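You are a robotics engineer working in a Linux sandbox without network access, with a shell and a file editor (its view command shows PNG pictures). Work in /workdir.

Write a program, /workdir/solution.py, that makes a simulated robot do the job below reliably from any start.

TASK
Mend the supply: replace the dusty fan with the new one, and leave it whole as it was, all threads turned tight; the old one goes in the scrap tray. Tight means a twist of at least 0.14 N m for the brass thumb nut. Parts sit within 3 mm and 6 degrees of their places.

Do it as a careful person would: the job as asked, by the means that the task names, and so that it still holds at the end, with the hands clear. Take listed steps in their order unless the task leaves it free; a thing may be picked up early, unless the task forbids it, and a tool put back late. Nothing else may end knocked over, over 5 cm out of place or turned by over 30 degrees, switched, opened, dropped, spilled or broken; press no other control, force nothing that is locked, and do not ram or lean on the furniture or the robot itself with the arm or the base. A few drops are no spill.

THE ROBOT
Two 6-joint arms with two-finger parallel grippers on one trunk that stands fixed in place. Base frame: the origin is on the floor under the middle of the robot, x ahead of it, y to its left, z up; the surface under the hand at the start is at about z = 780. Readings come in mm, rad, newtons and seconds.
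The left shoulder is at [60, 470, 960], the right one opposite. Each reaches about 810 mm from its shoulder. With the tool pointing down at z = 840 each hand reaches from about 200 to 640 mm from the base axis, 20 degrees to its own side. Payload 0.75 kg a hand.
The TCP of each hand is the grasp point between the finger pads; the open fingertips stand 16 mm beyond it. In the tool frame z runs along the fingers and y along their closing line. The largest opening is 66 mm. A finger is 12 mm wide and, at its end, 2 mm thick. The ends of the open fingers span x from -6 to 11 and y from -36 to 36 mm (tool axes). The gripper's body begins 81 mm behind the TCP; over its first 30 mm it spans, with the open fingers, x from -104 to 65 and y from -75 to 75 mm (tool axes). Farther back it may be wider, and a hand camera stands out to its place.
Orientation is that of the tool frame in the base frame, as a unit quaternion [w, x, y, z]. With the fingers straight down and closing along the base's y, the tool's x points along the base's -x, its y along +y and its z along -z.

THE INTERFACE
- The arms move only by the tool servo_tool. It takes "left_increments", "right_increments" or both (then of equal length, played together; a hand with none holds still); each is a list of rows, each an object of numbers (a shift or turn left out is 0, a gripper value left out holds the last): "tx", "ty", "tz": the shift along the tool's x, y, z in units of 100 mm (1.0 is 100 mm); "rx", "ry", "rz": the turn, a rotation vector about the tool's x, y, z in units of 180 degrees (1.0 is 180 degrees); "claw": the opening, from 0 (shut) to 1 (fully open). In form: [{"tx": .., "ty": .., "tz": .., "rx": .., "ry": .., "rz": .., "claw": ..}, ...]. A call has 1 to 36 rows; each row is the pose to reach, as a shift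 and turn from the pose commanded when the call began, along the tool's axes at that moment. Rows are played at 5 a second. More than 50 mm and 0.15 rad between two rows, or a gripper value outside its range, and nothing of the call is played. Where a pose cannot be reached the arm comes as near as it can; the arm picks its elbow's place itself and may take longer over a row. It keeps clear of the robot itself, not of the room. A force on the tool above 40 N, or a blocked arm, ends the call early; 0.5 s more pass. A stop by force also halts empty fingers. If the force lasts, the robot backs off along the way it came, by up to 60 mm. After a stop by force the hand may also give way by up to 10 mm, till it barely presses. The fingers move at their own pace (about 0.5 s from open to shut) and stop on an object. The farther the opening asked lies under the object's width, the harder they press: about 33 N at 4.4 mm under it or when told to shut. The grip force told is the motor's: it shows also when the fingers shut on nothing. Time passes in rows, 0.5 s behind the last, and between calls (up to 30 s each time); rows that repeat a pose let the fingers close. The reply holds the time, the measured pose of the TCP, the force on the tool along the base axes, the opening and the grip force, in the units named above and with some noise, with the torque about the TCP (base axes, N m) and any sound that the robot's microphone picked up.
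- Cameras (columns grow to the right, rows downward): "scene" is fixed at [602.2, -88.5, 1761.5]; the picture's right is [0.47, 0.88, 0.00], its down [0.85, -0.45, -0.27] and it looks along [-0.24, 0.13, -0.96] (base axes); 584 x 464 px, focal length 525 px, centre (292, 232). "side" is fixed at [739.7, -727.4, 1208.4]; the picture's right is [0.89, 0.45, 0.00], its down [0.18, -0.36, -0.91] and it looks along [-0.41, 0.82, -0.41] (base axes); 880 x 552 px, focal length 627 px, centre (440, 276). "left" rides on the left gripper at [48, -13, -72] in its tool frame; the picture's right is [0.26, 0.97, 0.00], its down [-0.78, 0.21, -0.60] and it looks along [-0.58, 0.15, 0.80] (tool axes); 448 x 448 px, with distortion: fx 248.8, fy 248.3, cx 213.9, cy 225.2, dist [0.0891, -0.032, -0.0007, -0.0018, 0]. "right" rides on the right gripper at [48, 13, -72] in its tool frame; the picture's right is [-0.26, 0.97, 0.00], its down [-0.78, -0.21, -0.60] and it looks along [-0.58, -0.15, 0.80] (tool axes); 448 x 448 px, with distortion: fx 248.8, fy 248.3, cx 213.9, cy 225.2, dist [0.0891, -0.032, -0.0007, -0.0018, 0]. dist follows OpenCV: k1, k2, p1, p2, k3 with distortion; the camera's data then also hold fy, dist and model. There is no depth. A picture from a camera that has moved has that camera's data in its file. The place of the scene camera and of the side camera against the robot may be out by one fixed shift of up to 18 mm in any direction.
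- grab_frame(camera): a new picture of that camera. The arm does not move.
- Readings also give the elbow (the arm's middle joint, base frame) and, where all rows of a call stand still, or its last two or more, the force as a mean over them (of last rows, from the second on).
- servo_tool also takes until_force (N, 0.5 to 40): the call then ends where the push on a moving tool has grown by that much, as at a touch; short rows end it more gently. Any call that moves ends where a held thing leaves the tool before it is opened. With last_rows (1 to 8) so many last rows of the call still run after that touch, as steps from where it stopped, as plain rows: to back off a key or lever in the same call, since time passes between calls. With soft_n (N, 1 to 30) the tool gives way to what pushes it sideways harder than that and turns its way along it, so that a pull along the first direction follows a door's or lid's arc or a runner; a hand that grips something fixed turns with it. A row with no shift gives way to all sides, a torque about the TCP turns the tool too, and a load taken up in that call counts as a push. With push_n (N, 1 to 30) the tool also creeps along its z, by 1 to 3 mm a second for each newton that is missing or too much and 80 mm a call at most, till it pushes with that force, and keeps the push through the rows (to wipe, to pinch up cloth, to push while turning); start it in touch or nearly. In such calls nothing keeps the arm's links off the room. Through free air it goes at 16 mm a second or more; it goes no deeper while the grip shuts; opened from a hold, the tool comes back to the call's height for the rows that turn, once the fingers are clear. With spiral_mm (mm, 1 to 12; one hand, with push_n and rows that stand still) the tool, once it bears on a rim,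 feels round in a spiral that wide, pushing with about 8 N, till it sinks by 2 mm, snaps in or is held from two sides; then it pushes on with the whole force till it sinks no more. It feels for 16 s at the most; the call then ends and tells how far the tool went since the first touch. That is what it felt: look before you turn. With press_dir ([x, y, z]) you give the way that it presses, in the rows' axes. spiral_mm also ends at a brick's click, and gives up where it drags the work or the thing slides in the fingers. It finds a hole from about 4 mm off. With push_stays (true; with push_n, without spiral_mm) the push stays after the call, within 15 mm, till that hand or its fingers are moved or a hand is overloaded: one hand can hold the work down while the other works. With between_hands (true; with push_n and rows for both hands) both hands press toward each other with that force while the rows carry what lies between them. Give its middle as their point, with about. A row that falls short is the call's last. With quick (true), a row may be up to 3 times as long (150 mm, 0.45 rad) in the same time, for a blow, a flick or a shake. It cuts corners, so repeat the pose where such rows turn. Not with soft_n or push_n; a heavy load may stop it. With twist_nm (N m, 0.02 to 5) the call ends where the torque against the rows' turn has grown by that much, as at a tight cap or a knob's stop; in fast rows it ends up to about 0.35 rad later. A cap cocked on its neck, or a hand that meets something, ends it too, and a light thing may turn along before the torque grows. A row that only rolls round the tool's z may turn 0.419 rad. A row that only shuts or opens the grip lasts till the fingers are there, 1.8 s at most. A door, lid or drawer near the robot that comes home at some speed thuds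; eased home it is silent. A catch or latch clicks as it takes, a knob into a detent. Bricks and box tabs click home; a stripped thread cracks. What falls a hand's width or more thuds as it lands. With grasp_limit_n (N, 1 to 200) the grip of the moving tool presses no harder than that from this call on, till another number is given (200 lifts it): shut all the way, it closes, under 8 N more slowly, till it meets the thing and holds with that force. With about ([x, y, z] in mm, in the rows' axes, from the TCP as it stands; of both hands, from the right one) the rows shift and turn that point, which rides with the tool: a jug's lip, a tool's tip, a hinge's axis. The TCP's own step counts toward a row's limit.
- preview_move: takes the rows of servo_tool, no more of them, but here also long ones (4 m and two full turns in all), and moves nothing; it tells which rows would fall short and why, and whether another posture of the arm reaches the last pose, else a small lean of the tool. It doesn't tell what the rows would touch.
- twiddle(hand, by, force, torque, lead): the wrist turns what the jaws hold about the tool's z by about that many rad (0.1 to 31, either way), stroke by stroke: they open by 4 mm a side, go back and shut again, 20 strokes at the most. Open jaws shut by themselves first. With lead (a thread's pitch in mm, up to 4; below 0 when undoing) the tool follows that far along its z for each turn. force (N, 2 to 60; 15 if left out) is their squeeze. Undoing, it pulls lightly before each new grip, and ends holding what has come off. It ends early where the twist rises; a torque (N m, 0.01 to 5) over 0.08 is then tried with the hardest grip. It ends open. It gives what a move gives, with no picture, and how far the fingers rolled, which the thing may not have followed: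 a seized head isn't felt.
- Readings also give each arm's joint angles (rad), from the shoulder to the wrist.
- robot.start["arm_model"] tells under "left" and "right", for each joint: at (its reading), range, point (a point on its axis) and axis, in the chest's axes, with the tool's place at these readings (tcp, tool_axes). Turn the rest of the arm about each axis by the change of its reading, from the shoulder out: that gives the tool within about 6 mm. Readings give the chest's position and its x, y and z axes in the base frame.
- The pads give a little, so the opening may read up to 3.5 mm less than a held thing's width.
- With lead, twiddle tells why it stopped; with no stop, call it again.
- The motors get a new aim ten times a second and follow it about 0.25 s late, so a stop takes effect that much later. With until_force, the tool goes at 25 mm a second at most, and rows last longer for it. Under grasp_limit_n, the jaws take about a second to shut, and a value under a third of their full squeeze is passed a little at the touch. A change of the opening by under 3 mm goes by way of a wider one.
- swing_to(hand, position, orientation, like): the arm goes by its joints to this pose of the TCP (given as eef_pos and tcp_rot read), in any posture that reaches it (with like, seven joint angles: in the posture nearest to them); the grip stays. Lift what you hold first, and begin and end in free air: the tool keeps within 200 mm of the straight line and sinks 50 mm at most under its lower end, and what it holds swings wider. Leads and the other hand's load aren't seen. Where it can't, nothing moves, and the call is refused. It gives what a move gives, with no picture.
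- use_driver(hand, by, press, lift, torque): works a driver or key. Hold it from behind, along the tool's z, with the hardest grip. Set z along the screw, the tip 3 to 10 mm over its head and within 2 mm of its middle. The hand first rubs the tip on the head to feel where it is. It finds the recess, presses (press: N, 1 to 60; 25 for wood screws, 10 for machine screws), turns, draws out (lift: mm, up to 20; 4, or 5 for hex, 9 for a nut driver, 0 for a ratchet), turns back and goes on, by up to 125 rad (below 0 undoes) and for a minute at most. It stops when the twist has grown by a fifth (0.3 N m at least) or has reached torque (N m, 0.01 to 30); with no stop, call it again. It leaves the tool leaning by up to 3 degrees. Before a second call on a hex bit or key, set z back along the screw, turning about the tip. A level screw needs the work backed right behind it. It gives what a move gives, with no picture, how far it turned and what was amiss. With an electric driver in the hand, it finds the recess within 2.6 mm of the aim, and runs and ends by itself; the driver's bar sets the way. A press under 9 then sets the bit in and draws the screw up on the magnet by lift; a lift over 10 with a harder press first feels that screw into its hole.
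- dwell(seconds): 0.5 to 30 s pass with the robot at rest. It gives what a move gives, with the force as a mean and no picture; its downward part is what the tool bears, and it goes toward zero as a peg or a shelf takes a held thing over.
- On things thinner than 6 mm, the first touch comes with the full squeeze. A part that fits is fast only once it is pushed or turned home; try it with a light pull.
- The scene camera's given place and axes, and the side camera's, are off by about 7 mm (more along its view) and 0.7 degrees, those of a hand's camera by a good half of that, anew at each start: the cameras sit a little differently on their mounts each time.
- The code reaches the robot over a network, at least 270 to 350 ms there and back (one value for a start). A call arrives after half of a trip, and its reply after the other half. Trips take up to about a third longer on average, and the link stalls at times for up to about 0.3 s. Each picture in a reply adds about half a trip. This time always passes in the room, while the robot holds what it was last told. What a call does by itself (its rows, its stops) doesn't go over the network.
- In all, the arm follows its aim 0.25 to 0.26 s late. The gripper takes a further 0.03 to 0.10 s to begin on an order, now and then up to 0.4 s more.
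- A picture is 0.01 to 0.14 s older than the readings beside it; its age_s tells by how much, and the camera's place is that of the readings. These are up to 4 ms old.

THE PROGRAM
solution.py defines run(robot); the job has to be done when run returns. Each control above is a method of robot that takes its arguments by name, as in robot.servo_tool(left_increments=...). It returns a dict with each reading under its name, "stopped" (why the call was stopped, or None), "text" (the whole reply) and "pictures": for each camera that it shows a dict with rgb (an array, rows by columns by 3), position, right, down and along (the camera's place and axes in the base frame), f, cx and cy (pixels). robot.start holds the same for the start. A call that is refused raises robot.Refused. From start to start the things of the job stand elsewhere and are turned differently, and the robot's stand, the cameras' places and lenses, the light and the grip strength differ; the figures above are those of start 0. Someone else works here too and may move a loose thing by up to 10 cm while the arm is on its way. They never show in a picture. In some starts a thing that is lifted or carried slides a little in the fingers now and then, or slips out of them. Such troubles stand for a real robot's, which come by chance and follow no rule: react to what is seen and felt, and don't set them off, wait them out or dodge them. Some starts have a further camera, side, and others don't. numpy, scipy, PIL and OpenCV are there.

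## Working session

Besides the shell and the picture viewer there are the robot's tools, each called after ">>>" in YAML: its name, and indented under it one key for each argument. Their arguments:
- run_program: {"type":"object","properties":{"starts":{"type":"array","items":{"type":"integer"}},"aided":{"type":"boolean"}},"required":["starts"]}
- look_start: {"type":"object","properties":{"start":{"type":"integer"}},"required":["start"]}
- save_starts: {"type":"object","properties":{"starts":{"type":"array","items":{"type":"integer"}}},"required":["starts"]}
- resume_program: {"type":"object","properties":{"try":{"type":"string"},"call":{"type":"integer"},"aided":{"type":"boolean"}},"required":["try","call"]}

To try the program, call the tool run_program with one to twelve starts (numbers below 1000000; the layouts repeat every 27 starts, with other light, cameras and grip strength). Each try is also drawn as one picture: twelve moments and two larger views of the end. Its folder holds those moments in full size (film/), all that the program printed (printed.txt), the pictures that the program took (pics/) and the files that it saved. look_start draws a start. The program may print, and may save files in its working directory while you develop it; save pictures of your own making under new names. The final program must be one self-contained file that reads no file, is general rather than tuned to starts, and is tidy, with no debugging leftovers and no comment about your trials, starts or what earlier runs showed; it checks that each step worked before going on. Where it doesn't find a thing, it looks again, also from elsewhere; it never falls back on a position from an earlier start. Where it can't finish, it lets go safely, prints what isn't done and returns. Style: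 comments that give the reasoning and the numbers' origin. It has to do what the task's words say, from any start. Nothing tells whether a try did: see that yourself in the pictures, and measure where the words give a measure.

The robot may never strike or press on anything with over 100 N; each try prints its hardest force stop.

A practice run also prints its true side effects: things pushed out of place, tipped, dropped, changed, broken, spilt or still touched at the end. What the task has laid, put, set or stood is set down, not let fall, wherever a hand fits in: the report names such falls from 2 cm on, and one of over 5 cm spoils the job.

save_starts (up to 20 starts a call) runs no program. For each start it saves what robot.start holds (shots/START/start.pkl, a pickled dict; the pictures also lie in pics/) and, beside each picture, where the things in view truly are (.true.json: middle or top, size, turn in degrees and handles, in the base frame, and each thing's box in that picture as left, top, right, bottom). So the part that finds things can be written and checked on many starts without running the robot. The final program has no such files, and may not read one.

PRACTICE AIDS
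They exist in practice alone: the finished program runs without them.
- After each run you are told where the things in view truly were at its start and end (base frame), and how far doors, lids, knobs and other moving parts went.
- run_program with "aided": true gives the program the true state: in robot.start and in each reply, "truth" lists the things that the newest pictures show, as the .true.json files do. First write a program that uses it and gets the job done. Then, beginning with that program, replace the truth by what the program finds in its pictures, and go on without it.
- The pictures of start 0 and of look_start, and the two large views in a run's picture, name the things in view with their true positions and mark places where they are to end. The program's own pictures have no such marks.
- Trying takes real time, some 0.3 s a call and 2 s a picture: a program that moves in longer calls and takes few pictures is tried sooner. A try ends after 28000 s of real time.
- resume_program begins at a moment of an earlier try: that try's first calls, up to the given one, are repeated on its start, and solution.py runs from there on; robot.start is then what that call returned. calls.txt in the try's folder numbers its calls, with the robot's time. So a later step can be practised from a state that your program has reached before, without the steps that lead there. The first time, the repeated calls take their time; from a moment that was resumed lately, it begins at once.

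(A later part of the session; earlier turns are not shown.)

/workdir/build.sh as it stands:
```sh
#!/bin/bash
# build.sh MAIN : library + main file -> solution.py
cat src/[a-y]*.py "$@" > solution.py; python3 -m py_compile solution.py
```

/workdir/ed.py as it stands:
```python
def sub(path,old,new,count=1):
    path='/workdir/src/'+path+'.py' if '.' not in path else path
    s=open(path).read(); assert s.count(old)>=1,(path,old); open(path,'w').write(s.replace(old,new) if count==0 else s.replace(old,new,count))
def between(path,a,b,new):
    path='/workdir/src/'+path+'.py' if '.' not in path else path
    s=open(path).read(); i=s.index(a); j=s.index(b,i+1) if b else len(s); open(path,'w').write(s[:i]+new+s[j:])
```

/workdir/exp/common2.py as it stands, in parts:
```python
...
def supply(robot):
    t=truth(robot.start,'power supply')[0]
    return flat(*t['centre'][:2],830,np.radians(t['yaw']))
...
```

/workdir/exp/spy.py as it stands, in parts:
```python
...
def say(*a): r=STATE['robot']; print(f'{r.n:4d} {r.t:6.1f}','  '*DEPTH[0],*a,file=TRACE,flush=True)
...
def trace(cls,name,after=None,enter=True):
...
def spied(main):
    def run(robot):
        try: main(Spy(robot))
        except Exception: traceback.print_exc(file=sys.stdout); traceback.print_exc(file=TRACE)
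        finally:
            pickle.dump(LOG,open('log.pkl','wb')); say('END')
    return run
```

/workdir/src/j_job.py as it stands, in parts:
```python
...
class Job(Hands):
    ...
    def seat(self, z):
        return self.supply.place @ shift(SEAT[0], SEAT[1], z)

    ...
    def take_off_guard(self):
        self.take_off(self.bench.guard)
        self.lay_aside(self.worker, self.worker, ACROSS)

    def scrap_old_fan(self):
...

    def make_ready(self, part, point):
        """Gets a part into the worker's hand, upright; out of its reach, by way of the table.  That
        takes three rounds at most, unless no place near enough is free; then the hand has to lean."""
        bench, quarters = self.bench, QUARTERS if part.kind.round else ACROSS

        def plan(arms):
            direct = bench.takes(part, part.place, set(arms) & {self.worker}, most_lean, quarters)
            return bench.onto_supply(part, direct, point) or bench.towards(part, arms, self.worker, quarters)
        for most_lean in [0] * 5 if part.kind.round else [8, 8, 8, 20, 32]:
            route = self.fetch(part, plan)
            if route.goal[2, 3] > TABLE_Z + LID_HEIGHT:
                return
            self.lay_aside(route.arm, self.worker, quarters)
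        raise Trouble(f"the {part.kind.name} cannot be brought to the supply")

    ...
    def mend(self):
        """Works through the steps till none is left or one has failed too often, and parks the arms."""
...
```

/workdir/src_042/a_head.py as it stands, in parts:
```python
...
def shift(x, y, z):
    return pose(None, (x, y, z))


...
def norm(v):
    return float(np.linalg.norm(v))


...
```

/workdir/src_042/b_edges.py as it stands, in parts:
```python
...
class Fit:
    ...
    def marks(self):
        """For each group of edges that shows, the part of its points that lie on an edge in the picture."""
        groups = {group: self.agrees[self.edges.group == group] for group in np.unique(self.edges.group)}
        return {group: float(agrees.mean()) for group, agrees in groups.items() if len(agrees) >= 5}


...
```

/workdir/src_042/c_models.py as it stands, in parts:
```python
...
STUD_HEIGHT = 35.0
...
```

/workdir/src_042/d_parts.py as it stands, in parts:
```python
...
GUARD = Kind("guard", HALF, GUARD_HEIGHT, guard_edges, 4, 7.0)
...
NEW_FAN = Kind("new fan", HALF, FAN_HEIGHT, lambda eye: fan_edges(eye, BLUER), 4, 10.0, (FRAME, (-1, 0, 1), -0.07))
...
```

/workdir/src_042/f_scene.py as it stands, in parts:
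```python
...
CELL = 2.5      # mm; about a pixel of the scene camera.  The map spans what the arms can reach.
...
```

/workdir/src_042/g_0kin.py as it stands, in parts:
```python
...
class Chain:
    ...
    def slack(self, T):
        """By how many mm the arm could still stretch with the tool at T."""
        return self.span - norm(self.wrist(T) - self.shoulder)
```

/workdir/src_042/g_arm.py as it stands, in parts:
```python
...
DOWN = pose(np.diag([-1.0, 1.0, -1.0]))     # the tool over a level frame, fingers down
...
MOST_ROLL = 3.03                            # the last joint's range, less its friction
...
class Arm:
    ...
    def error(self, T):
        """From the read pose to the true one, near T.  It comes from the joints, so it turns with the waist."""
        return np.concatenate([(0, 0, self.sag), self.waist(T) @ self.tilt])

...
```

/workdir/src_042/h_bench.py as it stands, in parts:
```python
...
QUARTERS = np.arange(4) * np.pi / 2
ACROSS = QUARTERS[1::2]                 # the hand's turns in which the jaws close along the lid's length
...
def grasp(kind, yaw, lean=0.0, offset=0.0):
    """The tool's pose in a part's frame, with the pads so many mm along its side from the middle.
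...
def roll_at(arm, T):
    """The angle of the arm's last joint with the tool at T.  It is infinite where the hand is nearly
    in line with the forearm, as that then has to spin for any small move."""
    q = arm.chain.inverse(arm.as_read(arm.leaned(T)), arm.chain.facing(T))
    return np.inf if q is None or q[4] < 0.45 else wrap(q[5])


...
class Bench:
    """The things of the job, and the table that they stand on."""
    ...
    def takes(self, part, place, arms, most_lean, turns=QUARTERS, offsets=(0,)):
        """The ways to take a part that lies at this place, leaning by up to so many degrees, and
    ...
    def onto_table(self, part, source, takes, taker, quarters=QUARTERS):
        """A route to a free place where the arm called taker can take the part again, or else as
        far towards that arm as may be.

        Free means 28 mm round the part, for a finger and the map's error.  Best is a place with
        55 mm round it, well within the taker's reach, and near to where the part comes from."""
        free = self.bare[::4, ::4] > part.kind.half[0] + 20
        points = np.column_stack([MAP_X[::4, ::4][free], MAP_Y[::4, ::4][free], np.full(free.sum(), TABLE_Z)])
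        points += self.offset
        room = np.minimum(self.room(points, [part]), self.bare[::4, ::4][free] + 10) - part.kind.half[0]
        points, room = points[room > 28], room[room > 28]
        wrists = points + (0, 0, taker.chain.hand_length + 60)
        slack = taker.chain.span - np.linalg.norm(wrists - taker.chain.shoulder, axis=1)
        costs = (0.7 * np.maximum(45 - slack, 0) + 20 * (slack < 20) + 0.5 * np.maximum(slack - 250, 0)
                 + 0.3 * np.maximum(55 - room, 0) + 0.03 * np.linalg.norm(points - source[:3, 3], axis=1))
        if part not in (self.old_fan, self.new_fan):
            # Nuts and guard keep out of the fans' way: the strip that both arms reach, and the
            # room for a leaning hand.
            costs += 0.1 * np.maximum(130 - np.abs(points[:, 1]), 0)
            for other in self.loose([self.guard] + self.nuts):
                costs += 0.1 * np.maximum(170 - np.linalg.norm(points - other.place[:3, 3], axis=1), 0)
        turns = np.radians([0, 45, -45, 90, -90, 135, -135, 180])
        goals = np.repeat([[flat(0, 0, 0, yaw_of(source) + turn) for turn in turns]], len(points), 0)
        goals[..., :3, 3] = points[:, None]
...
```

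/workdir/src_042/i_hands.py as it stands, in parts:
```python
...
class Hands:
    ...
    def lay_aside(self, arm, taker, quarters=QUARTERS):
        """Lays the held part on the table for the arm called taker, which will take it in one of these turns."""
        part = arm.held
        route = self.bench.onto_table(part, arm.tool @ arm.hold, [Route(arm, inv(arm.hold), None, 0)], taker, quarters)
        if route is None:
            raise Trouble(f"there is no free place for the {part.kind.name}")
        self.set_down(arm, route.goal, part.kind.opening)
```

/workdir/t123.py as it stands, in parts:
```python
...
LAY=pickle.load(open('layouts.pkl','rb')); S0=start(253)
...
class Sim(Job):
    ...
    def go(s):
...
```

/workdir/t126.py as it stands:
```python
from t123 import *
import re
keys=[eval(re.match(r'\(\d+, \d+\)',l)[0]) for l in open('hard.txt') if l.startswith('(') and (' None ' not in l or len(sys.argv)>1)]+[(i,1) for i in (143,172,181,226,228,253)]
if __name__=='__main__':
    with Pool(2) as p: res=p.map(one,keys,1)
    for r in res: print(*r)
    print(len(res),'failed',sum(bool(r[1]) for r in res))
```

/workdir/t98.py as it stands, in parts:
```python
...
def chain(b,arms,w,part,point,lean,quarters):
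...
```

View /workdir/v/m.png

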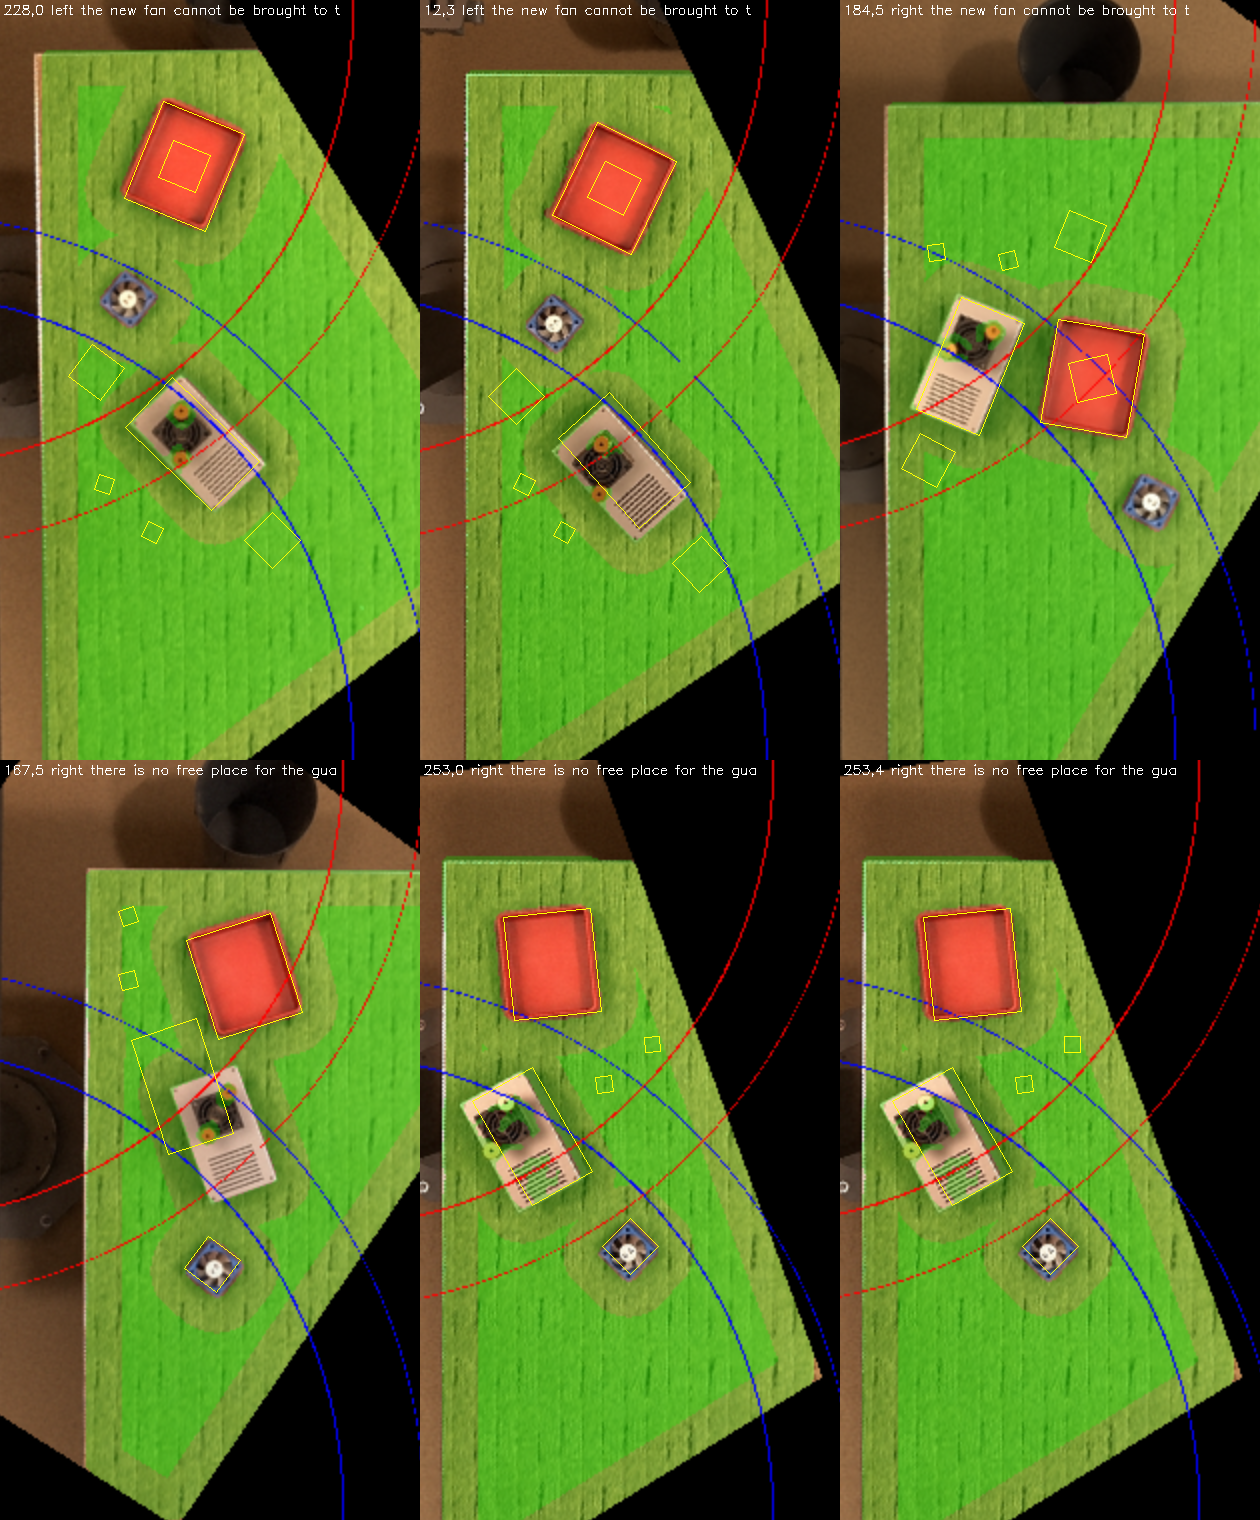

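```bash
cd /workdir && python3 - <<'EOF'
from ed import *
sub('j_job','''        bench, quarters = self.bench, QUARTERS if part.kind.round else ACROSS

''','''        bench, quarters = self.bench, QUARTERS if part.kind.round else self.turns_at_seat(part.kind)

''')
sub('j_job','''    def make_ready(self, part, point):
''','''    def turns_at_seat(self, kind):
        """The hand's turns across the supply that its wrist can take over the seat, with 0.3 rad to spare."""
        poses = [(yaw, self.seat(STUD_HEIGHT) @ grasp(kind, yaw)) for yaw in ACROSS]
        return np.array([yaw for yaw, T in poses if abs(roll_at(self.worker, T)) < MOST_ROLL - 0.3])

    def make_ready(self, part, point):
''')
sub('j_job','''        self.lay_aside(self.worker, self.worker, ACROSS)
''','''        self.lay_aside(self.worker, self.worker, self.turns_at_seat(GUARD))
''')
sub('h_bench','''        Free means 28 mm round the part, for a finger and the map's error.  Best is a place with
        55 mm round it, well within the taker's reach, and near to where the part comes from."""
        free = self.bare[::4, ::4] > part.kind.half[0] + 20
''','''        Free means 28 mm round the part, for a finger and the map's error; 20 mm have to do if there
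        is no such place.  Best is one with 55 mm round it, well within the taker's reach, and near
        to where the part comes from."""
        free = self.bare[::4, ::4] > part.kind.half[0]
''')
sub('h_bench','''self.bare[::4, ::4][free] + 10) - part.kind.half[0]
        points, room = points[room > 28], room[room > 28]
''','''self.bare[::4, ::4][free] + 8) - part.kind.half[0]
        points, room = points[room > 20], room[room > 20]
''')
sub('h_bench','''                 + 0.3 * np.maximum(55 - room, 0) + 0.03 * np.linalg.norm(points - source[:3, 3], axis=1))
''','''                 + 0.3 * np.maximum(55 - room, 0) + 150 * (room < 28)
                 + 0.03 * np.linalg.norm(points - source[:3, 3], axis=1))
''')
EOF
time python3 t126.py | cut -c1-200
```

```text
(12, 0) None 6 0 0.8 l thu>340,150 thu>390,210 gua>550,230 dus>320,20 r0 dus>442,-240 r0 new>320,20 l0 l0 l0 l0
(181, 0) None 7 0 0.9 r thu>550,-210 thu>420,-230 gua>500,-290 dus>420,-330 r44 dus>663,-72 l0 new>410,30 r12 new>410,-320 r0 r0 r0 r0
(228, 0) None 6 0 0.8 l thu>330,130 thu>390,190 gua>540,200 dus>320,-10 r0 dus>430,-268 r0 new>320,-10 l0 l0 l0 l0
(253, 0) None 7 12 1.1 r thu>490,-120 thu>430,-70 gua>270,-130 dus>365,-220 l0 new>270,90 l0 new>270,90 l0 new>270,90 r12 r0 r0 r0
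(120, 2) None 6 0 0.9 l thu>317,149 thu>377,219 gua>557,229 dus>297,29 r0 dus>425,-239 r0 new>307,29 l0 l0 l0 l0
(127, 2) the old fan cannot be brought to the tray 8 0 1.9 r thu>558,-235 thu>438,-245 gua>508,-315 dus>598,-355 r0 dus>598,-355 r0 dus>598,-355 r0 dus>598,-355 r0 dus>598,-355
(181, 2) the old fan cannot be brought to the tray 8 0 1.5 r thu>527,-213 thu>427,-233 gua>497,-303 dus>577,-273 r0 dus>577,-273 r0 dus>577,-273 r0 dus>577,-273 r0 dus>577,-273
(208, 2) None 7 0 0.9 r thu>545,-221 thu>425,-251 gua>505,-301 dus>415,-331 r44 dus>663,-69 l0 new>415,29 r12 new>415,-331 r0 r0 r0 r0
(228, 2) None 6 0 0.8 l thu>356,167 thu>416,217 gua>536,207 dus>326,-13 r0 dus>436,-271 r0 new>326,-13 l0 l0 l0 l0
(253, 2) None 8 28 1.5 r thu>460,-83 thu>510,-143 gua>300,-133 dus>395,-213 l0 new>300,97 l0 new>300,97 l0 new>300,97 l0 new>300,97 r28 r0 r0 r0
(12, 3) None 6 0 0.8 l thu>349,154 thu>399,214 gua>559,234 dus>329,14 r0 dus>451,-236 r0 new>329,24 l0 l0 l0 l0
(154, 3) None 7 0 1.1 r thu>520,-196 thu>430,-226 gua>500,-286 dus>400,-296 r44 dus>648,-56 l0 new>400,54 r16 new>400,-296 r0 r0 r0 r0
(181, 3) None 7 0 0.9 r thu>544,-199 thu>414,-219 gua>494,-279 dus>414,-319 r44 dus>657,-61 l0 new>404,41 r12 new>404,-309 r0 r0 r0 r0
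(253, 3) None 7 16 1.1 r thu>473,-99 thu>263,-109 gua>403,-69 dus>358,-199 l0 new>263,111 l0 new>263,111 l0 new>263,111 r16 r0 r0 r0
(118, 4) None 6 0 1.1 r thu>562,-258 thu>532,-178 gua>452,-78 dus>389,-200 l0 new>302,112 r20 new>502,-288 r0 r0 r0 r0
(143, 4) None 7 12 1.7 r thu>398,-329 thu>378,-189 gua>388,-259 dus>506,-247 l0 new>388,11 l0 new>388,11 l0 new>388,11 r12 r0 r0 r0
(181, 4) None 6 8 0.6 r thu>544,-210 thu>404,-210 gua>474,-280 dus>584,-310 r44 dus>657,-73 l0 new>404,30 r8 r0 r0 r0
(224, 4) None 7 16 1.0 r thu>388,-297 thu>378,-197 gua>598,-307 dus>503,-212 l0 new>388,43 l0 new>388,43 l0 new>388,43 r16 r0 r0 r0
(253, 4) None 5 8 0.4 r thu>482,-116 thu>422,-66 gua>262,-126 dus>357,-216 l0 new>262,94 r8 r0 r0 r0
(19, 5) None 7 0 1.0 r thu>553,-240 thu>433,-250 gua>503,-320 dus>603,-350 r44 dus>674,-89 l4 new>423,10 r12 new>603,-350 r0 r0 r0 r0
(147, 5) None 6 0 0.8 l thu>332,137 thu>382,197 gua>312,227 dus>322,-3 r0 dus>434,-268 r0 new>322,-3 l0 l0 l0 l0
(167, 5) None 7 16 1.0 r thu>372,-191 thu>372,-271 gua>432,-291 dus>517,-196 l0 new>362,39 l0 new>362,39 l0 new>362,39 r16 r0 r0 r0
(181, 5) None 7 0 0.9 r thu>537,-229 thu>427,-239 gua>497,-309 dus>597,-339 r44 dus>671,-81 l0 new>417,21 r12 new>597,-339 r0 r0 r0 r0
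(184, 5) the new fan cannot be brought to the supply 10 0 36.6 r thu>432,-142 thu>342,-152 gua>522,-172 dus>332,-222 r36 dus>537,6 l16 new>332,108 l0 new>332,108 l0 new>332,108 l0 new>332,108 l0 new>3
(224, 5) None 7 12 0.9 r thu>390,-305 thu>380,-155 gua>380,-225 dus>505,-220 l0 new>390,25 l0 new>390,25 l0 new>390,25 r12 r0 r0 r0
(226, 5) None 6 0 0.7 r thu>457,-87 thu>307,-107 gua>517,-157 dus>395,-212 l0 new>307,113 r20 new>507,-247 r0 r0 r0 r0
(253, 5) None 7 16 1.0 r thu>490,-120 thu>430,-70 gua>280,-130 dus>375,-210 l0 new>280,100 l0 new>280,100 l0 new>280,100 r16 r0 r0 r0
(143, 1) None 7 12 2.3 r thu>373,-159 thu>383,-309 gua>373,-229 dus>491,-226 l0 new>373,21 l0 new>373,21 l0 new>373,21 r12 r0 r0 r0
(172, 1) None 7 12 1.5 r thu>495,-125 thu>555,-225 gua>545,-305 dus>390,-240 l0 new>305,65 l0 new>305,65 l0 new>305,65 r12 r0 r0 r0
(181, 1) None 7 0 0.9 r thu>542,-211 thu>412,-231 gua>492,-291 dus>592,-321 r44 dus>657,-62 l0 new>402,29 r8 new>592,-321 r0 r0 r0 r0
(226, 1) None 5 8 0.4 r thu>454,-89 thu>504,-139 gua>494,-289 dus>382,-214 l16 new>464,-19 r8 r0 r0 r0
(228, 1) None 6 0 0.8 l thu>362,153 thu>422,213 gua>542,213 dus>322,3 r0 dus>432,-255 r0 new>322,3 l0 l0 l0 l0
(253, 1) None 7 12 1.1 r thu>492,-122 thu>432,-72 gua>272,-132 dus>367,-222 l0 new>272,88 l0 new>272,88 l0 new>272,88 r12 r0 r0 r0
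33 failed 3
real	0m48.672s
user	1m9.655s
sys	0m0.115s
```

```bash
cd /workdir && cat > exp/lean.py <<'EOF'
trace(Job,'fan_stays',lambda out,job:say('fan stays',out,STATE['all'][-1].marks()),False)
def lean_of(G): return round(np.degrees(np.arcsin(G[2,0])))
_onto=Bench.onto_supply
def onto(self,part,takes,point):
    plain=_onto(self,part,takes,point)
    if plain is None or part.kind.round: return plain
    job=STATE['job']
    rng=np.random.default_rng(int(abs(job.supply.home[0,3])*10))
    sign=rng.choice([-1,1]); want=sign*(rng.choice([20,28]) if part.kind is NEW_FAN else rng.choice([12,20]))
    ways=list(self.takes(part,part.place,[job.worker],32,job.turns_at_seat(part.kind)))
    for lean in (want,-want,np.sign(want)*16,-np.sign(want)*16,np.sign(want)*12,-np.sign(want)*12):
        r=_onto(self,part,[t for t in ways if lean_of(t.grasp)==lean],point)
        if r: say('FORCED LEAN',lean); return r
    return plain
Bench.onto_supply=onto
_todo=Job.to_do
Job.to_do=lambda self:[] if self.supply.parts==[NEW_FAN,GUARD] else _todo(self)
def main(robot):
    STATE['job']=Job(robot); STATE['job'].mend()
run=spied(main)
EOF
./build.sh exp/spy.py exp/lean.py && cat > t128.py <<'EOF'
from t123 import *
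class Moved(Sim):
    def fetch(s,part,plan):
        b=s.bench
        if not hasattr(s,'when'): s.when=s.rng.choice([0,0,0,1,2,3,4]); s.count=0
        if s.count==s.when:
            for _ in range(50):
                a=s.rng.uniform(0,2*np.pi); T=shift(*np.r_[np.cos(a),np.sin(a),0]*s.rng.uniform(40,100))@part.place
                r,c=int((T[1,3]-b.offset[1]+600)/CELL),int((T[0,3]-b.offset[0]-150)/CELL)
                inside=b.bare[r,c]>part.kind.half[0]+10
                if inside and b.room(T[None,:3,3],[part])[0]>part.kind.half[0]+22:
                    part.place=T; s.out.append(f'[{part.kind.name[:3]} moved {T[0,3]:.0f},{T[1,3]:.0f} slack {max(x.chain.slack(T@DOWN) for x in s.arms):.0f}]'); break
        s.count+=1
        return Sim.fetch(s,part,plan)
def one(key):
    i,seed=key; t=time.time()
    s=Moved(LAY[i],np.random.default_rng(seed*1000+i)); err=None
    try: s.go()
    except Trouble as e: err=str(e)
    return key,err,s.moves,round(s.lean),round(time.time()-t,1),s.worker.side[0],' '.join(s.out)
if __name__=='__main__':
    keys=[(i,seed) for seed in map(int,sys.argv[1].split(',')) for i in (map(int,sys.argv[2:]) if sys.argv[2:] else LAY)]
    res=list(map(one,keys))
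    for r in res:
        if r[1] or r[3]>8 or sys.argv[2:]: print(*r)
    print(len(res),'failed',sum(bool(r[1]) for r in res),'moves',np.bincount([r[2] for r in res]),'time',np.percentile([r[4] for r in res],[50,95,100]))
EOF
(nohup nice python3 t128.py 11,12,13,14 > moved.txt 2>&1 &)
```

```text
(no output)
```

>>> run_program:
  starts: [263,264,265,266,267,268,269,270]

```text
start 263: the program ran to its end; ended at 548 s after 306 calls; force stops 0; side effects: none; picture: runs/044_start263/film.png
truly, at the start (base frame, mm): power supply middle [335.0, -3.0, 822.0], turned -122.0 degrees; new fan middle [505.0, -61.0, 790.0], turned -72.0 degrees; fan guard middle [322.0, -24.0, 853.0], turned -122.0 degrees; brass thumb nut middle [316.0, 4.0, 864.0], turned -122.0 degrees; brass thumb nut middle [328.0, -51.0, 864.0], turned -122.0 degrees; dusty fan middle [322.0, -24.0, 840.0], turned -122.0 degrees; scrap top [511.0, 58.0, 784.0], turned 177.0 degrees; scrap tray middle [511.0, 58.0, 794.0], turned 177.0 degrees
truly, at the end (base frame, mm): power supply middle [334.0, -3.0, 822.0], turned -121.0 degrees; new fan middle [321.0, -25.0, 840.0], turned -121.0 degrees; fan guard middle [321.0, -24.0, 853.0], turned -121.0 degrees; brass thumb nut middle [297.0, -145.0, 787.0], turned -6.0 degrees; brass thumb nut middle [367.0, -184.0, 787.0], turned -91.0 degrees; dusty fan middle [510.0, 59.0, 794.0], turned 177.0 degrees; scrap top [511.0, 58.0, 784.0], turned 177.0 degrees
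truly, parts that move: test key slides from 0 (shut) to 2 (open) mm: -0 at the start, -0 to -0 on the way, -0 at the end
The supply is mended.

start 264: the program ran to its end; ended at 572 s after 298 calls; force stops 0; side effects: none; picture: runs/044_start264/film.png
truly, at the start (base frame, mm): power supply middle [412.0, 66.0, 822.0], turned -138.0 degrees; new fan middle [502.0, 297.0, 790.0], turned -175.0 degrees; fan guard middle [394.0, 50.0, 853.0], turned -138.0 degrees; brass thumb nut middle [395.0, 78.0, 864.0], turned -138.0 degrees; brass thumb nut middle [392.0, 21.0, 864.0], turned -138.0 degrees; dusty fan middle [394.0, 50.0, 840.0], turned -138.0 degrees; scrap top [421.0, -167.0, 784.0], turned -77.0 degrees; scrap tray middle [421.0, -167.0, 794.0], turned -77.0 degrees
truly, at the end (base frame, mm): power supply middle [412.0, 66.0, 822.0], turned -138.0 degrees; new fan middle [393.0, 49.0, 840.0], turned -139.0 degrees; fan guard middle [394.0, 50.0, 853.0], turned -139.0 degrees; brass thumb nut middle [376.0, 183.0, 787.0], turned -62.0 degrees; brass thumb nut middle [314.0, 132.0, 787.0], turned -61.0 degrees; dusty fan middle [419.0, -168.0, 794.0], turned 103.0 degrees; scrap top [421.0, -167.0, 784.0], turned -77.0 degrees; scrap tray middle [421.0, -167.0, 794.0], turned -77.0 degrees
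truly, parts that move: test key slides from 0 (shut) to 2 (open) mm: -0 at the start, -0 to -0 on the way, -0 at the end
The supply is mended.

start 265: the program ran to its end; ended at 691 s after 361 calls; force stops 0; side effects: none; picture: runs/044_start265/film.png
truly, at the start (base frame, mm): power supply middle [344.0, -24.0, 822.0], turned -67.0 degrees; new fan middle [566.0, 144.0, 790.0], turned -153.0 degrees; fan guard middle [354.0, -47.0, 853.0], turned -67.0 degrees; brass thumb nut middle [328.0, -36.0, 864.0], turned -67.0 degrees; brass thumb nut middle [380.0, -58.0, 864.0], turned -67.0 degrees; dusty fan middle [354.0, -47.0, 840.0], turned -67.0 degrees; scrap top [497.0, -9.0, 784.0], turned -78.0 degrees; scrap tray middle [497.0, -9.0, 794.0], turned -78.0 degrees
truly, at the end (base frame, mm): power supply middle [342.0, -26.0, 822.0], turned -69.0 degrees; new fan middle [351.0, -50.0, 840.0], turned -69.0 degrees; fan guard middle [351.0, -50.0, 853.0], turned -69.0 degrees; brass thumb nut middle [292.0, -163.0, 787.0], turned -36.0 degrees; brass thumb nut middle [391.0, -160.0, 787.0], turned -41.0 degrees; dusty fan middle [500.0, -13.0, 794.0], turned 148.0 degrees; scrap top [497.0, -9.0, 784.0], turned -78.0 degrees
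truly, parts that move: test key slides from 0 (shut) to 2 (open) mm: -0 at the start, -0 to -0 on the way, -0 at the end
The supply is mended.

start 266: the program ran to its end; ended at 575 s after 315 calls; force stops 0; side effects: none; picture: runs/044_start266/film.png
truly, at the start (base frame, mm): power supply middle [406.0, -12.0, 822.0], turned -156.0 degrees; new fan middle [374.0, 299.0, 790.0], turned 115.0 degrees; fan guard middle [383.0, -22.0, 853.0], turned -156.0 degrees; brass thumb nut middle [394.0, 4.0, 864.0], turned -156.0 degrees; brass thumb nut middle [373.0, -48.0, 864.0], turned -156.0 degrees; dusty fan middle [383.0, -22.0, 840.0], turned -156.0 degrees; scrap top [436.0, -190.0, 784.0], turned -123.0 degrees; scrap tray middle [436.0, -190.0, 794.0], turned -123.0 degrees
truly, at the end (base frame, mm): power supply middle [395.0, -25.0, 822.0], turned -156.0 degrees; new fan middle [372.0, -35.0, 840.0], turned -156.0 degrees; fan guard middle [372.0, -35.0, 853.0], turned -156.0 degrees; brass thumb nut middle [300.0, -142.0, 787.0], turned -90.0 degrees; brass thumb nut middle [290.0, -213.0, 787.0], turned -36.0 degrees; dusty fan middle [435.0, -191.0, 794.0], turned 57.0 degrees; scrap top [436.0, -190.0, 784.0], turned -123.0 degrees; scrap tray middle [436.0, -190.0, 794.0], turned -123.0 degrees
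truly, parts that move: node 4 power button slides from 0 (shut) to 1 (open) mm: -0 at the start, -0 to -0 on the way, -0 at the end
The supply is mended.

start 267: the program ran to its end; ended at 614 s after 343 calls; force stops 0; side effects: none; picture: runs/044_start267/film.png
truly, at the start (base frame, mm): power supply middle [459.0, -188.0, 822.0], turned -110.0 degrees; new fan middle [563.0, 1.0, 790.0], turned -47.0 degrees; fan guard middle [451.0, -211.0, 853.0], turned -110.0 degrees; brass thumb nut middle [439.0, -186.0, 864.0], turned -110.0 degrees; brass thumb nut middle [463.0, -237.0, 864.0], turned -110.0 degrees; dusty fan middle [451.0, -211.0, 840.0], turned -110.0 degrees; scrap top [616.0, -222.0, 784.0], turned 77.0 degrees; scrap tray middle [616.0, -222.0, 794.0], turned 77.0 degrees
truly, at the end (base frame, mm): power supply middle [457.0, -189.0, 822.0], turned -109.0 degrees; new fan middle [450.0, -212.0, 840.0], turned -109.0 degrees; fan guard middle [449.0, -211.0, 853.0], turned -109.0 degrees; brass thumb nut middle [349.0, -157.0, 787.0], turned -36.0 degrees; brass thumb nut middle [417.0, -334.0, 787.0], turned -79.0 degrees; dusty fan middle [615.0, -219.0, 794.0], turned 77.0 degrees; scrap top [616.0, -222.0, 784.0], turned 77.0 degrees; scrap tray middle [616.0, -222.0, 794.0], turned 77.0 degrees
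truly, parts that move: test key slides from 0 (shut) to 2 (open) mm: -0 at the start, -0 to -0 on the way, -0 at the end
The supply is mended.

start 268: the program ran to its end; ended at 643 s after 347 calls; force stops 0; side effects: none; picture: runs/044_start268/film.png
truly, at the start (base frame, mm): power supply middle [484.0, 90.0, 822.0], turned -149.0 degrees; new fan middle [622.0, 176.0, 790.0], turned -87.0 degrees; fan guard middle [463.0, 78.0, 853.0], turned -149.0 degrees; brass thumb nut middle [470.0, 105.0, 864.0], turned -149.0 degrees; brass thumb nut middle [456.0, 50.0, 864.0], turned -149.0 degrees; dusty fan middle [463.0, 78.0, 840.0], turned -149.0 degrees; scrap top [357.0, -90.0, 784.0], turned 76.0 degrees; scrap tray middle [357.0, -90.0, 794.0], turned 76.0 degrees
truly, at the end (base frame, mm): power supply middle [481.0, 92.0, 822.0], turned -152.0 degrees; new fan middle [459.0, 80.0, 840.0], turned -152.0 degrees; fan guard middle [459.0, 81.0, 853.0], turned -152.0 degrees; brass thumb nut middle [444.0, 219.0, 787.0], turned -77.0 degrees; brass thumb nut middle [384.0, 170.0, 787.0], turned -79.0 degrees; dusty fan middle [356.0, -92.0, 794.0], turned 76.0 degrees; scrap top [357.0, -90.0, 784.0], turned 76.0 degrees; scrap tray middle [357.0, -90.0, 794.0], turned 76.0 degrees
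truly, parts that move: node 4 power button slides from 0 (shut) to 1 (open) mm: -0 at the start, -0 to -0 on the way, -0 at the end
The supply is mended.

start 269: the program ran to its end; ended at 633 s after 351 calls; force stops 0; side effects: none; picture: runs/044_start269/film.png
truly, at the start (base frame, mm): power supply middle [448.0, 96.0, 822.0], turned -106.0 degrees; new fan middle [463.0, 232.0, 790.0], turned 49.0 degrees; fan guard middle [441.0, 72.0, 853.0], turned -106.0 degrees; brass thumb nut middle [427.0, 97.0, 864.0], turned -106.0 degrees; brass thumb nut middle [454.0, 48.0, 864.0], turned -106.0 degrees; dusty fan middle [441.0, 72.0, 840.0], turned -106.0 degrees; scrap top [482.0, -126.0, 784.0], turned -120.0 degrees; scrap tray middle [482.0, -126.0, 794.0], turned -120.0 degrees
truly, at the end (base frame, mm): power supply middle [438.0, 102.0, 822.0], turned -110.0 degrees; new fan middle [430.0, 77.0, 840.0], turned -110.0 degrees; fan guard middle [429.0, 78.0, 853.0], turned -110.0 degrees; brass thumb nut middle [299.0, 222.0, 787.0], turned -35.0 degrees; brass thumb nut middle [320.0, 142.0, 787.0], turned -78.0 degrees; dusty fan middle [481.0, -125.0, 794.0], turned 150.0 degrees; scrap top [482.0, -126.0, 784.0], turned -120.0 degrees; scrap tray middle [482.0, -126.0, 794.0], turned -120.0 degrees
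truly, parts that move: test key slides from 0 (shut) to 2 (open) mm: -0 at the start, -0 to -0 on the way, -0 at the end
The supply is mended.

start 270: the program ran to its end; ended at 572 s after 299 calls; force stops 0; side effects: none; picture: runs/044_start270/film.png
truly, at the start (base frame, mm): power supply middle [368.0, -54.0, 822.0], turned -134.0 degrees; new fan middle [567.0, 233.0, 790.0], turned -159.0 degrees; fan guard middle [351.0, -72.0, 853.0], turned -134.0 degrees; brass thumb nut middle [350.0, -43.0, 864.0], turned -134.0 degrees; brass thumb nut middle [351.0, -100.0, 864.0], turned -134.0 degrees; dusty fan middle [351.0, -72.0, 840.0], turned -134.0 degrees; scrap top [492.0, -252.0, 784.0], turned -71.0 degrees; scrap tray middle [492.0, -252.0, 794.0], turned -71.0 degrees
truly, at the end (base frame, mm): power supply middle [367.0, -55.0, 822.0], turned -135.0 degrees; new fan middle [350.0, -73.0, 840.0], turned -134.0 degrees; fan guard middle [350.0, -72.0, 853.0], turned -134.0 degrees; brass thumb nut middle [299.0, -191.0, 787.0], turned -23.0 degrees; brass thumb nut middle [337.0, -263.0, 787.0], turned -25.0 degrees; dusty fan middle [492.0, -254.0, 794.0], turned 109.0 degrees; scrap top [492.0, -252.0, 784.0], turned -71.0 degrees; scrap tray middle [492.0, -252.0, 794.0], turned -71.0 degrees
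truly, parts that move: test key slides from 0 (shut) to 2 (open) mm: -0 at the start, -0 to -0 on the way, -0 at the end
The supply is mended.
```

```bash
cd /workdir && ls && cat moved.txt | tail -60; pgrep -af python | head; grep -h FORCED runs/044_*/trace.txt | head -30
```

```text
__pycache__
askewnuts.pkl
astsame.py
build.sh
dev.py
e1.py
e2.py
e3.py
e4.py
e5.py
e5b.py
ed.py
errs.pkl
exp
fingercases.pkl
hard.txt
labels.pkl
lags.npy
layouts.pkl
lidA.pkl
lidB.pkl
lidfits.pkl
lint.sh
maskreg.pkl
mc.py
mont.py
moved.txt
nm.py
nutcases.pkl
nutv.pkl
oldfan.pkl
oldfan2.pkl
p1.py
p2.py
p3.py
p4.py
pics
refit.pkl
refit2.pkl
runs
shots
solution.py
solution_023.py
solution_027.py
solution_029.py
solution_040.py
src
src_029
src_034
src_036
src_037
src_039
src_042
src_before_tidy
start0
summ.sh
t1.py
t10.py
t100.py
t101.py
t102.py
t103.py
t104.py
t105.py
t106.py
t107.py
t108.py
t109.py
t11.py
t110.py
t111.py
t112.py
t113.py
t114.py
t115.py
t116.py
t117.py
t118.py
t119.py
t12.py
t120.py
t121.py
t122.py
t123.py
t124.py
t125.py
t126.py
t127.py
t128.py
t13.py
t14.py
t15.py
t16.py
t17.py
t18.py
t19.py
t2.py
t20.py
t21.py
t22.py
t23.py
t24.py
t25.py
t26.py
t27.py
t28.py
t29.py
t3.py
t30.py
t31.py
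t32.py
t33.py
t34.py
t4.py
t40.py
t41.py
t42.py
t43.py
t44.py
t45.py
t46.py
t46b.py
t47.py
t48.py
t49.py
t5.py
t50.py
t51.py
t52.py
t53.py
t54.py
t55.py
t56.py
t57.py
t58.py
t59.py
t6.py
t60.py
t61.py
t62.py
t63.py
t64.py
t65.py
t66.py
t67.py
t68.py
t69.py
t7.py
t70.py
t71.py
t72.py
t73.py
t74.py
t75.py
t8.py
t80.py
t81.py
t82.py
t83.py
t84.py
t85.py
t86.py
t87.py
t88.py
t89.py
t9.py
t90.py
t91.py
t93.py
t94.py
t95.py
t96.py
t97.py
t98.py
t99.py
tab.py
tr.sh
truth.py
v
(181, 11) the old fan cannot be brought to the tray 8 0 2.0 r thu>552,-236 thu>442,-256 gua>512,-316 dus>432,-356 r0 dus>432,-356 r0 dus>432,-356 r0 dus>432,-356 r0 dus>432,-356
(224, 11) None 7 12 1.0 r thu>386,-303 thu>376,-143 gua>376,-213 dus>501,-218 [new moved 455,141 slack 92] l0 new>386,27 l0 new>386,27 l0 new>386,27 r12 r0 r0 r0
(253, 11) None 7 12 1.0 r thu>487,-116 thu>427,-66 gua>267,-126 dus>362,-216 l0 new>267,94 [new moved 302,180 slack 228] l0 new>267,94 l0 new>267,94 r12 r0 r0 r0
(159, 12) no hand can get at the new fan 5 0 0.6 r thu>342,-130 thu>362,-290 gua>442,-340 dus>372,-30 r8 dus>602,-203 [new moved 644,2 slack -143]
(167, 12) None 7 16 1.1 r thu>382,-169 thu>372,-259 gua>432,-279 dus>517,-184 l0 new>362,51 l0 new>362,51 [new moved 360,100 slack 130] l0 new>362,51 r16 r0 r0 r0
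(181, 12) the old fan cannot be brought to the tray 8 0 2.0 r thu>544,-201 thu>424,-231 gua>504,-281 dus>414,-311 r0 dus>414,-311 r0 dus>414,-311 r0 dus>414,-311 r0 dus>414,-311
(253, 12) None 7 20 1.1 r thu>483,-118 thu>423,-68 gua>273,-128 dus>368,-208 [new moved 466,53 slack 23] l0 new>273,102 l0 new>273,102 l0 new>273,102 r20 r0 r0 r0
(143, 14) None 7 20 1.0 r thu>422,-309 thu>412,-229 gua>592,-329 dus>529,-226 l0 new>412,41 [new moved 414,136 slack 119] l0 new>412,41 l0 new>412,41 r20 r0 r0 r0
(16, 14) no hand can get at the new fan 5 0 0.6 l thu>354,173 thu>434,193 gua>524,213 dus>314,-27 r0 dus>496,-177 [new moved 647,-4 slack -144]
(233, 14) no hand can get at the guard 5 0 0.8 r thu>362,-158 thu>382,-78 gua>552,-208 dus>442,-301 l8 new>362,-8 r0 [gua moved 588,-158 slack -8]
780 failed 5 moves [  0   0   0   0   9 330 351  79  11] time [0.6 1.8 5.8]
 222  421.2        FORCED LEAN -28
 226  428.1        FORCED LEAN -28
 263  480.6        FORCED LEAN -20
 267  488.4        FORCED LEAN -20
 271  494.9        FORCED LEAN -20
 202  400.4        FORCED LEAN -28
 207  413.5        FORCED LEAN -28
 212  425.9        FORCED LEAN -28
 257  493.1        FORCED LEAN 12
 261  503.3        FORCED LEAN -12
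 265  511.1        FORCED LEAN -12
 241  488.4        FORCED LEAN -20
 246  502.9        FORCED LEAN 20
 251  514.0        FORCED LEAN -20
 309  599.5        FORCED LEAN 12
 314  611.7        FORCED LEAN 12
 318  618.3        FORCED LEAN 12
 231  432.6        FORCED LEAN -28
 236  447.9        FORCED LEAN -28
 240  454.8        FORCED LEAN -28
 276  508.9        FORCED LEAN -20
 280  517.5        FORCED LEAN -20
 284  524.1        FORCED LEAN -20
 240  463.0        FORCED LEAN -20
 244  470.1        FORCED LEAN -20
 248  476.4        FORCED LEAN -20
 300  547.7        FORCED LEAN -12
 304  554.9        FORCED LEAN -12
 308  561.1        FORCED LEAN -12
 256  491.1        FORCED LEAN -28
```

```bash
cd /workdir && wc -l src/*.py && awk 'length>120' src/*.py; cat build.sh lint.sh summ.sh; diff -r src src_042 | head -300
```

```text
   102 src/a_head.py
   265 src/b_edges.py
   154 src/c_models.py
   113 src/d_parts.py
   108 src/e_lid.py
    93 src/f_scene.py
    65 src/g_0kin.py
   380 src/g_arm.py
   200 src/h_bench.py
   286 src/i_hands.py
   560 src/j_job.py
     4 src/z_run.py
  2330 total
#!/bin/bash
# build.sh MAIN : library + main file -> solution.py
cat src/[a-y]*.py "$@" > solution.py; python3 -m py_compile solution.py
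#!/bin/bash
python3 - <<'P'
import ast,builtins,re
src=open('/workdir/solution.py').read(); t=ast.parse(src)
defs={n.name for n in ast.walk(t) if isinstance(n,(ast.FunctionDef,ast.ClassDef))}|{n.attr for n in ast.walk(t) if isinstance(n,ast.Attribute) and isinstance(n.ctx,ast.Store)}
used={(n.attr) for n in ast.walk(t) if isinstance(n,ast.Attribute) and isinstance(n.value,(ast.Name,ast.Attribute)) and (getattr(n.value,'id',None) or n.value.attr) in ('self','arm','worker','supply','bench','chain','kind','part')}
print('undefined attrs',used-defs)
names={n.id for n in ast.walk(t) if isinstance(n,ast.Name) and isinstance(n.ctx,ast.Load)}
stored={n.id for n in ast.walk(t) if isinstance(n,ast.Name) and isinstance(n.ctx,ast.Store)}|{a.arg for n in ast.walk(t) if isinstance(n,ast.arguments) for a in n.args+n.kwonlyargs+[x for x in (n.vararg,n.kwarg) if x]}|defs|set(dir(builtins))
print('undefined names',names-stored)
allused=names|{n.attr for n in ast.walk(t) if isinstance(n,ast.Attribute) and isinstance(n.ctx,ast.Load)}
top={n.id for s in t.body if isinstance(s,ast.Assign) for n in ast.walk(s) if isinstance(n,ast.Name) and isinstance(n.ctx,ast.Store)}
print('unused',(defs|top)-allused)
P
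#!/bin/bash
# summary of the troubles in a run's traces
for d in runs/$1_*; do echo "== $d $(tail -1 $d/trace.txt | awk '{print $2}') $(grep -c . $d/printed.txt)"; grep -E "xx (see_part|see_supply|move|align|grip|tap|roll_to|twist|held_on_lid|fetch|thread_on|mount|tighten|set_down|lift_off|start_nut|push_back)|Traceback" $d/trace.txt | sed 's/   */ /g' | cut -c1-110 | head -${2:-6}; done
diff -r src/h_bench.py src_042/h_bench.py
148,151c148,150
<         Free means 28 mm round the part, for a finger and the map's error; 20 mm have to do if there
<         is no such place.  Best is one with 55 mm round it, well within the taker's reach, and near
<         to where the part comes from."""
<         free = self.bare[::4, ::4] > part.kind.half[0]
---
>         Free means 28 mm round the part, for a finger and the map's error.  Best is a place with
>         55 mm round it, well within the taker's reach, and near to where the part comes from."""
>         free = self.bare[::4, ::4] > part.kind.half[0] + 20
154,155c153,154
<         room = np.minimum(self.room(points, [part]), self.bare[::4, ::4][free] + 8) - part.kind.half[0]
<         points, room = points[room > 20], room[room > 20]
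---
>         room = np.minimum(self.room(points, [part]), self.bare[::4, ::4][free] + 10) - part.kind.half[0]
>         points, room = points[room > 28], room[room > 28]
159,160c158
<                  + 0.3 * np.maximum(55 - room, 0) + 150 * (room < 28)
<                  + 0.03 * np.linalg.norm(points - source[:3, 3], axis=1))
---
>                  + 0.3 * np.maximum(55 - room, 0) + 0.03 * np.linalg.norm(points - source[:3, 3], axis=1))
diff -r src/j_job.py src_042/j_job.py
217c217
<         self.make_ready(nut, STUDS[stud])
---
>         self.make_ready(nut, STUDS[stud], 0, QUARTERS)
326c326
<         self.lay_aside(self.worker, self.worker, self.turns_at_seat(GUARD))
---
>         self.lay_aside(self.worker, self.worker, ACROSS)
338c338
<                     return bench.into_tray(bench.takes(fan, fan.place, arms, 44)) or bench.towards(fan, arms, taker)
---
>                     return bench.into_tray(bench.takes(fan, fan.place, arms, 40)) or bench.towards(fan, arms, taker)
360,368c360,362
<     def turns_at_seat(self, kind):
<         """The hand's turns across the supply that its wrist can take over the seat, with 0.3 rad to spare."""
<         poses = [(yaw, self.seat(STUD_HEIGHT) @ grasp(kind, yaw)) for yaw in ACROSS]
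<         return np.array([yaw for yaw, T in poses if abs(roll_at(self.worker, T)) < MOST_ROLL - 0.3])
< 
<     def make_ready(self, part, point):
<         """Gets a part into the worker's hand, upright; out of its reach, by way of the table.  That
<         takes three rounds at most, unless no place near enough is free; then the hand has to lean."""
<         bench, quarters = self.bench, QUARTERS if part.kind.round else self.turns_at_seat(part.kind)
---
>     def make_ready(self, part, point, most_lean, quarters):
>         """Gets a part into the worker's hand, upright; out of its reach, by way of the table."""
>         bench = self.bench
373c367
<         for most_lean in [0] * 5 if part.kind.round else [8, 8, 8, 20, 32]:
---
>         for _ in range(5):
411c405
<         self.make_ready(part, SEAT)
---
>         self.make_ready(part, SEAT, 8, ACROSS)
```

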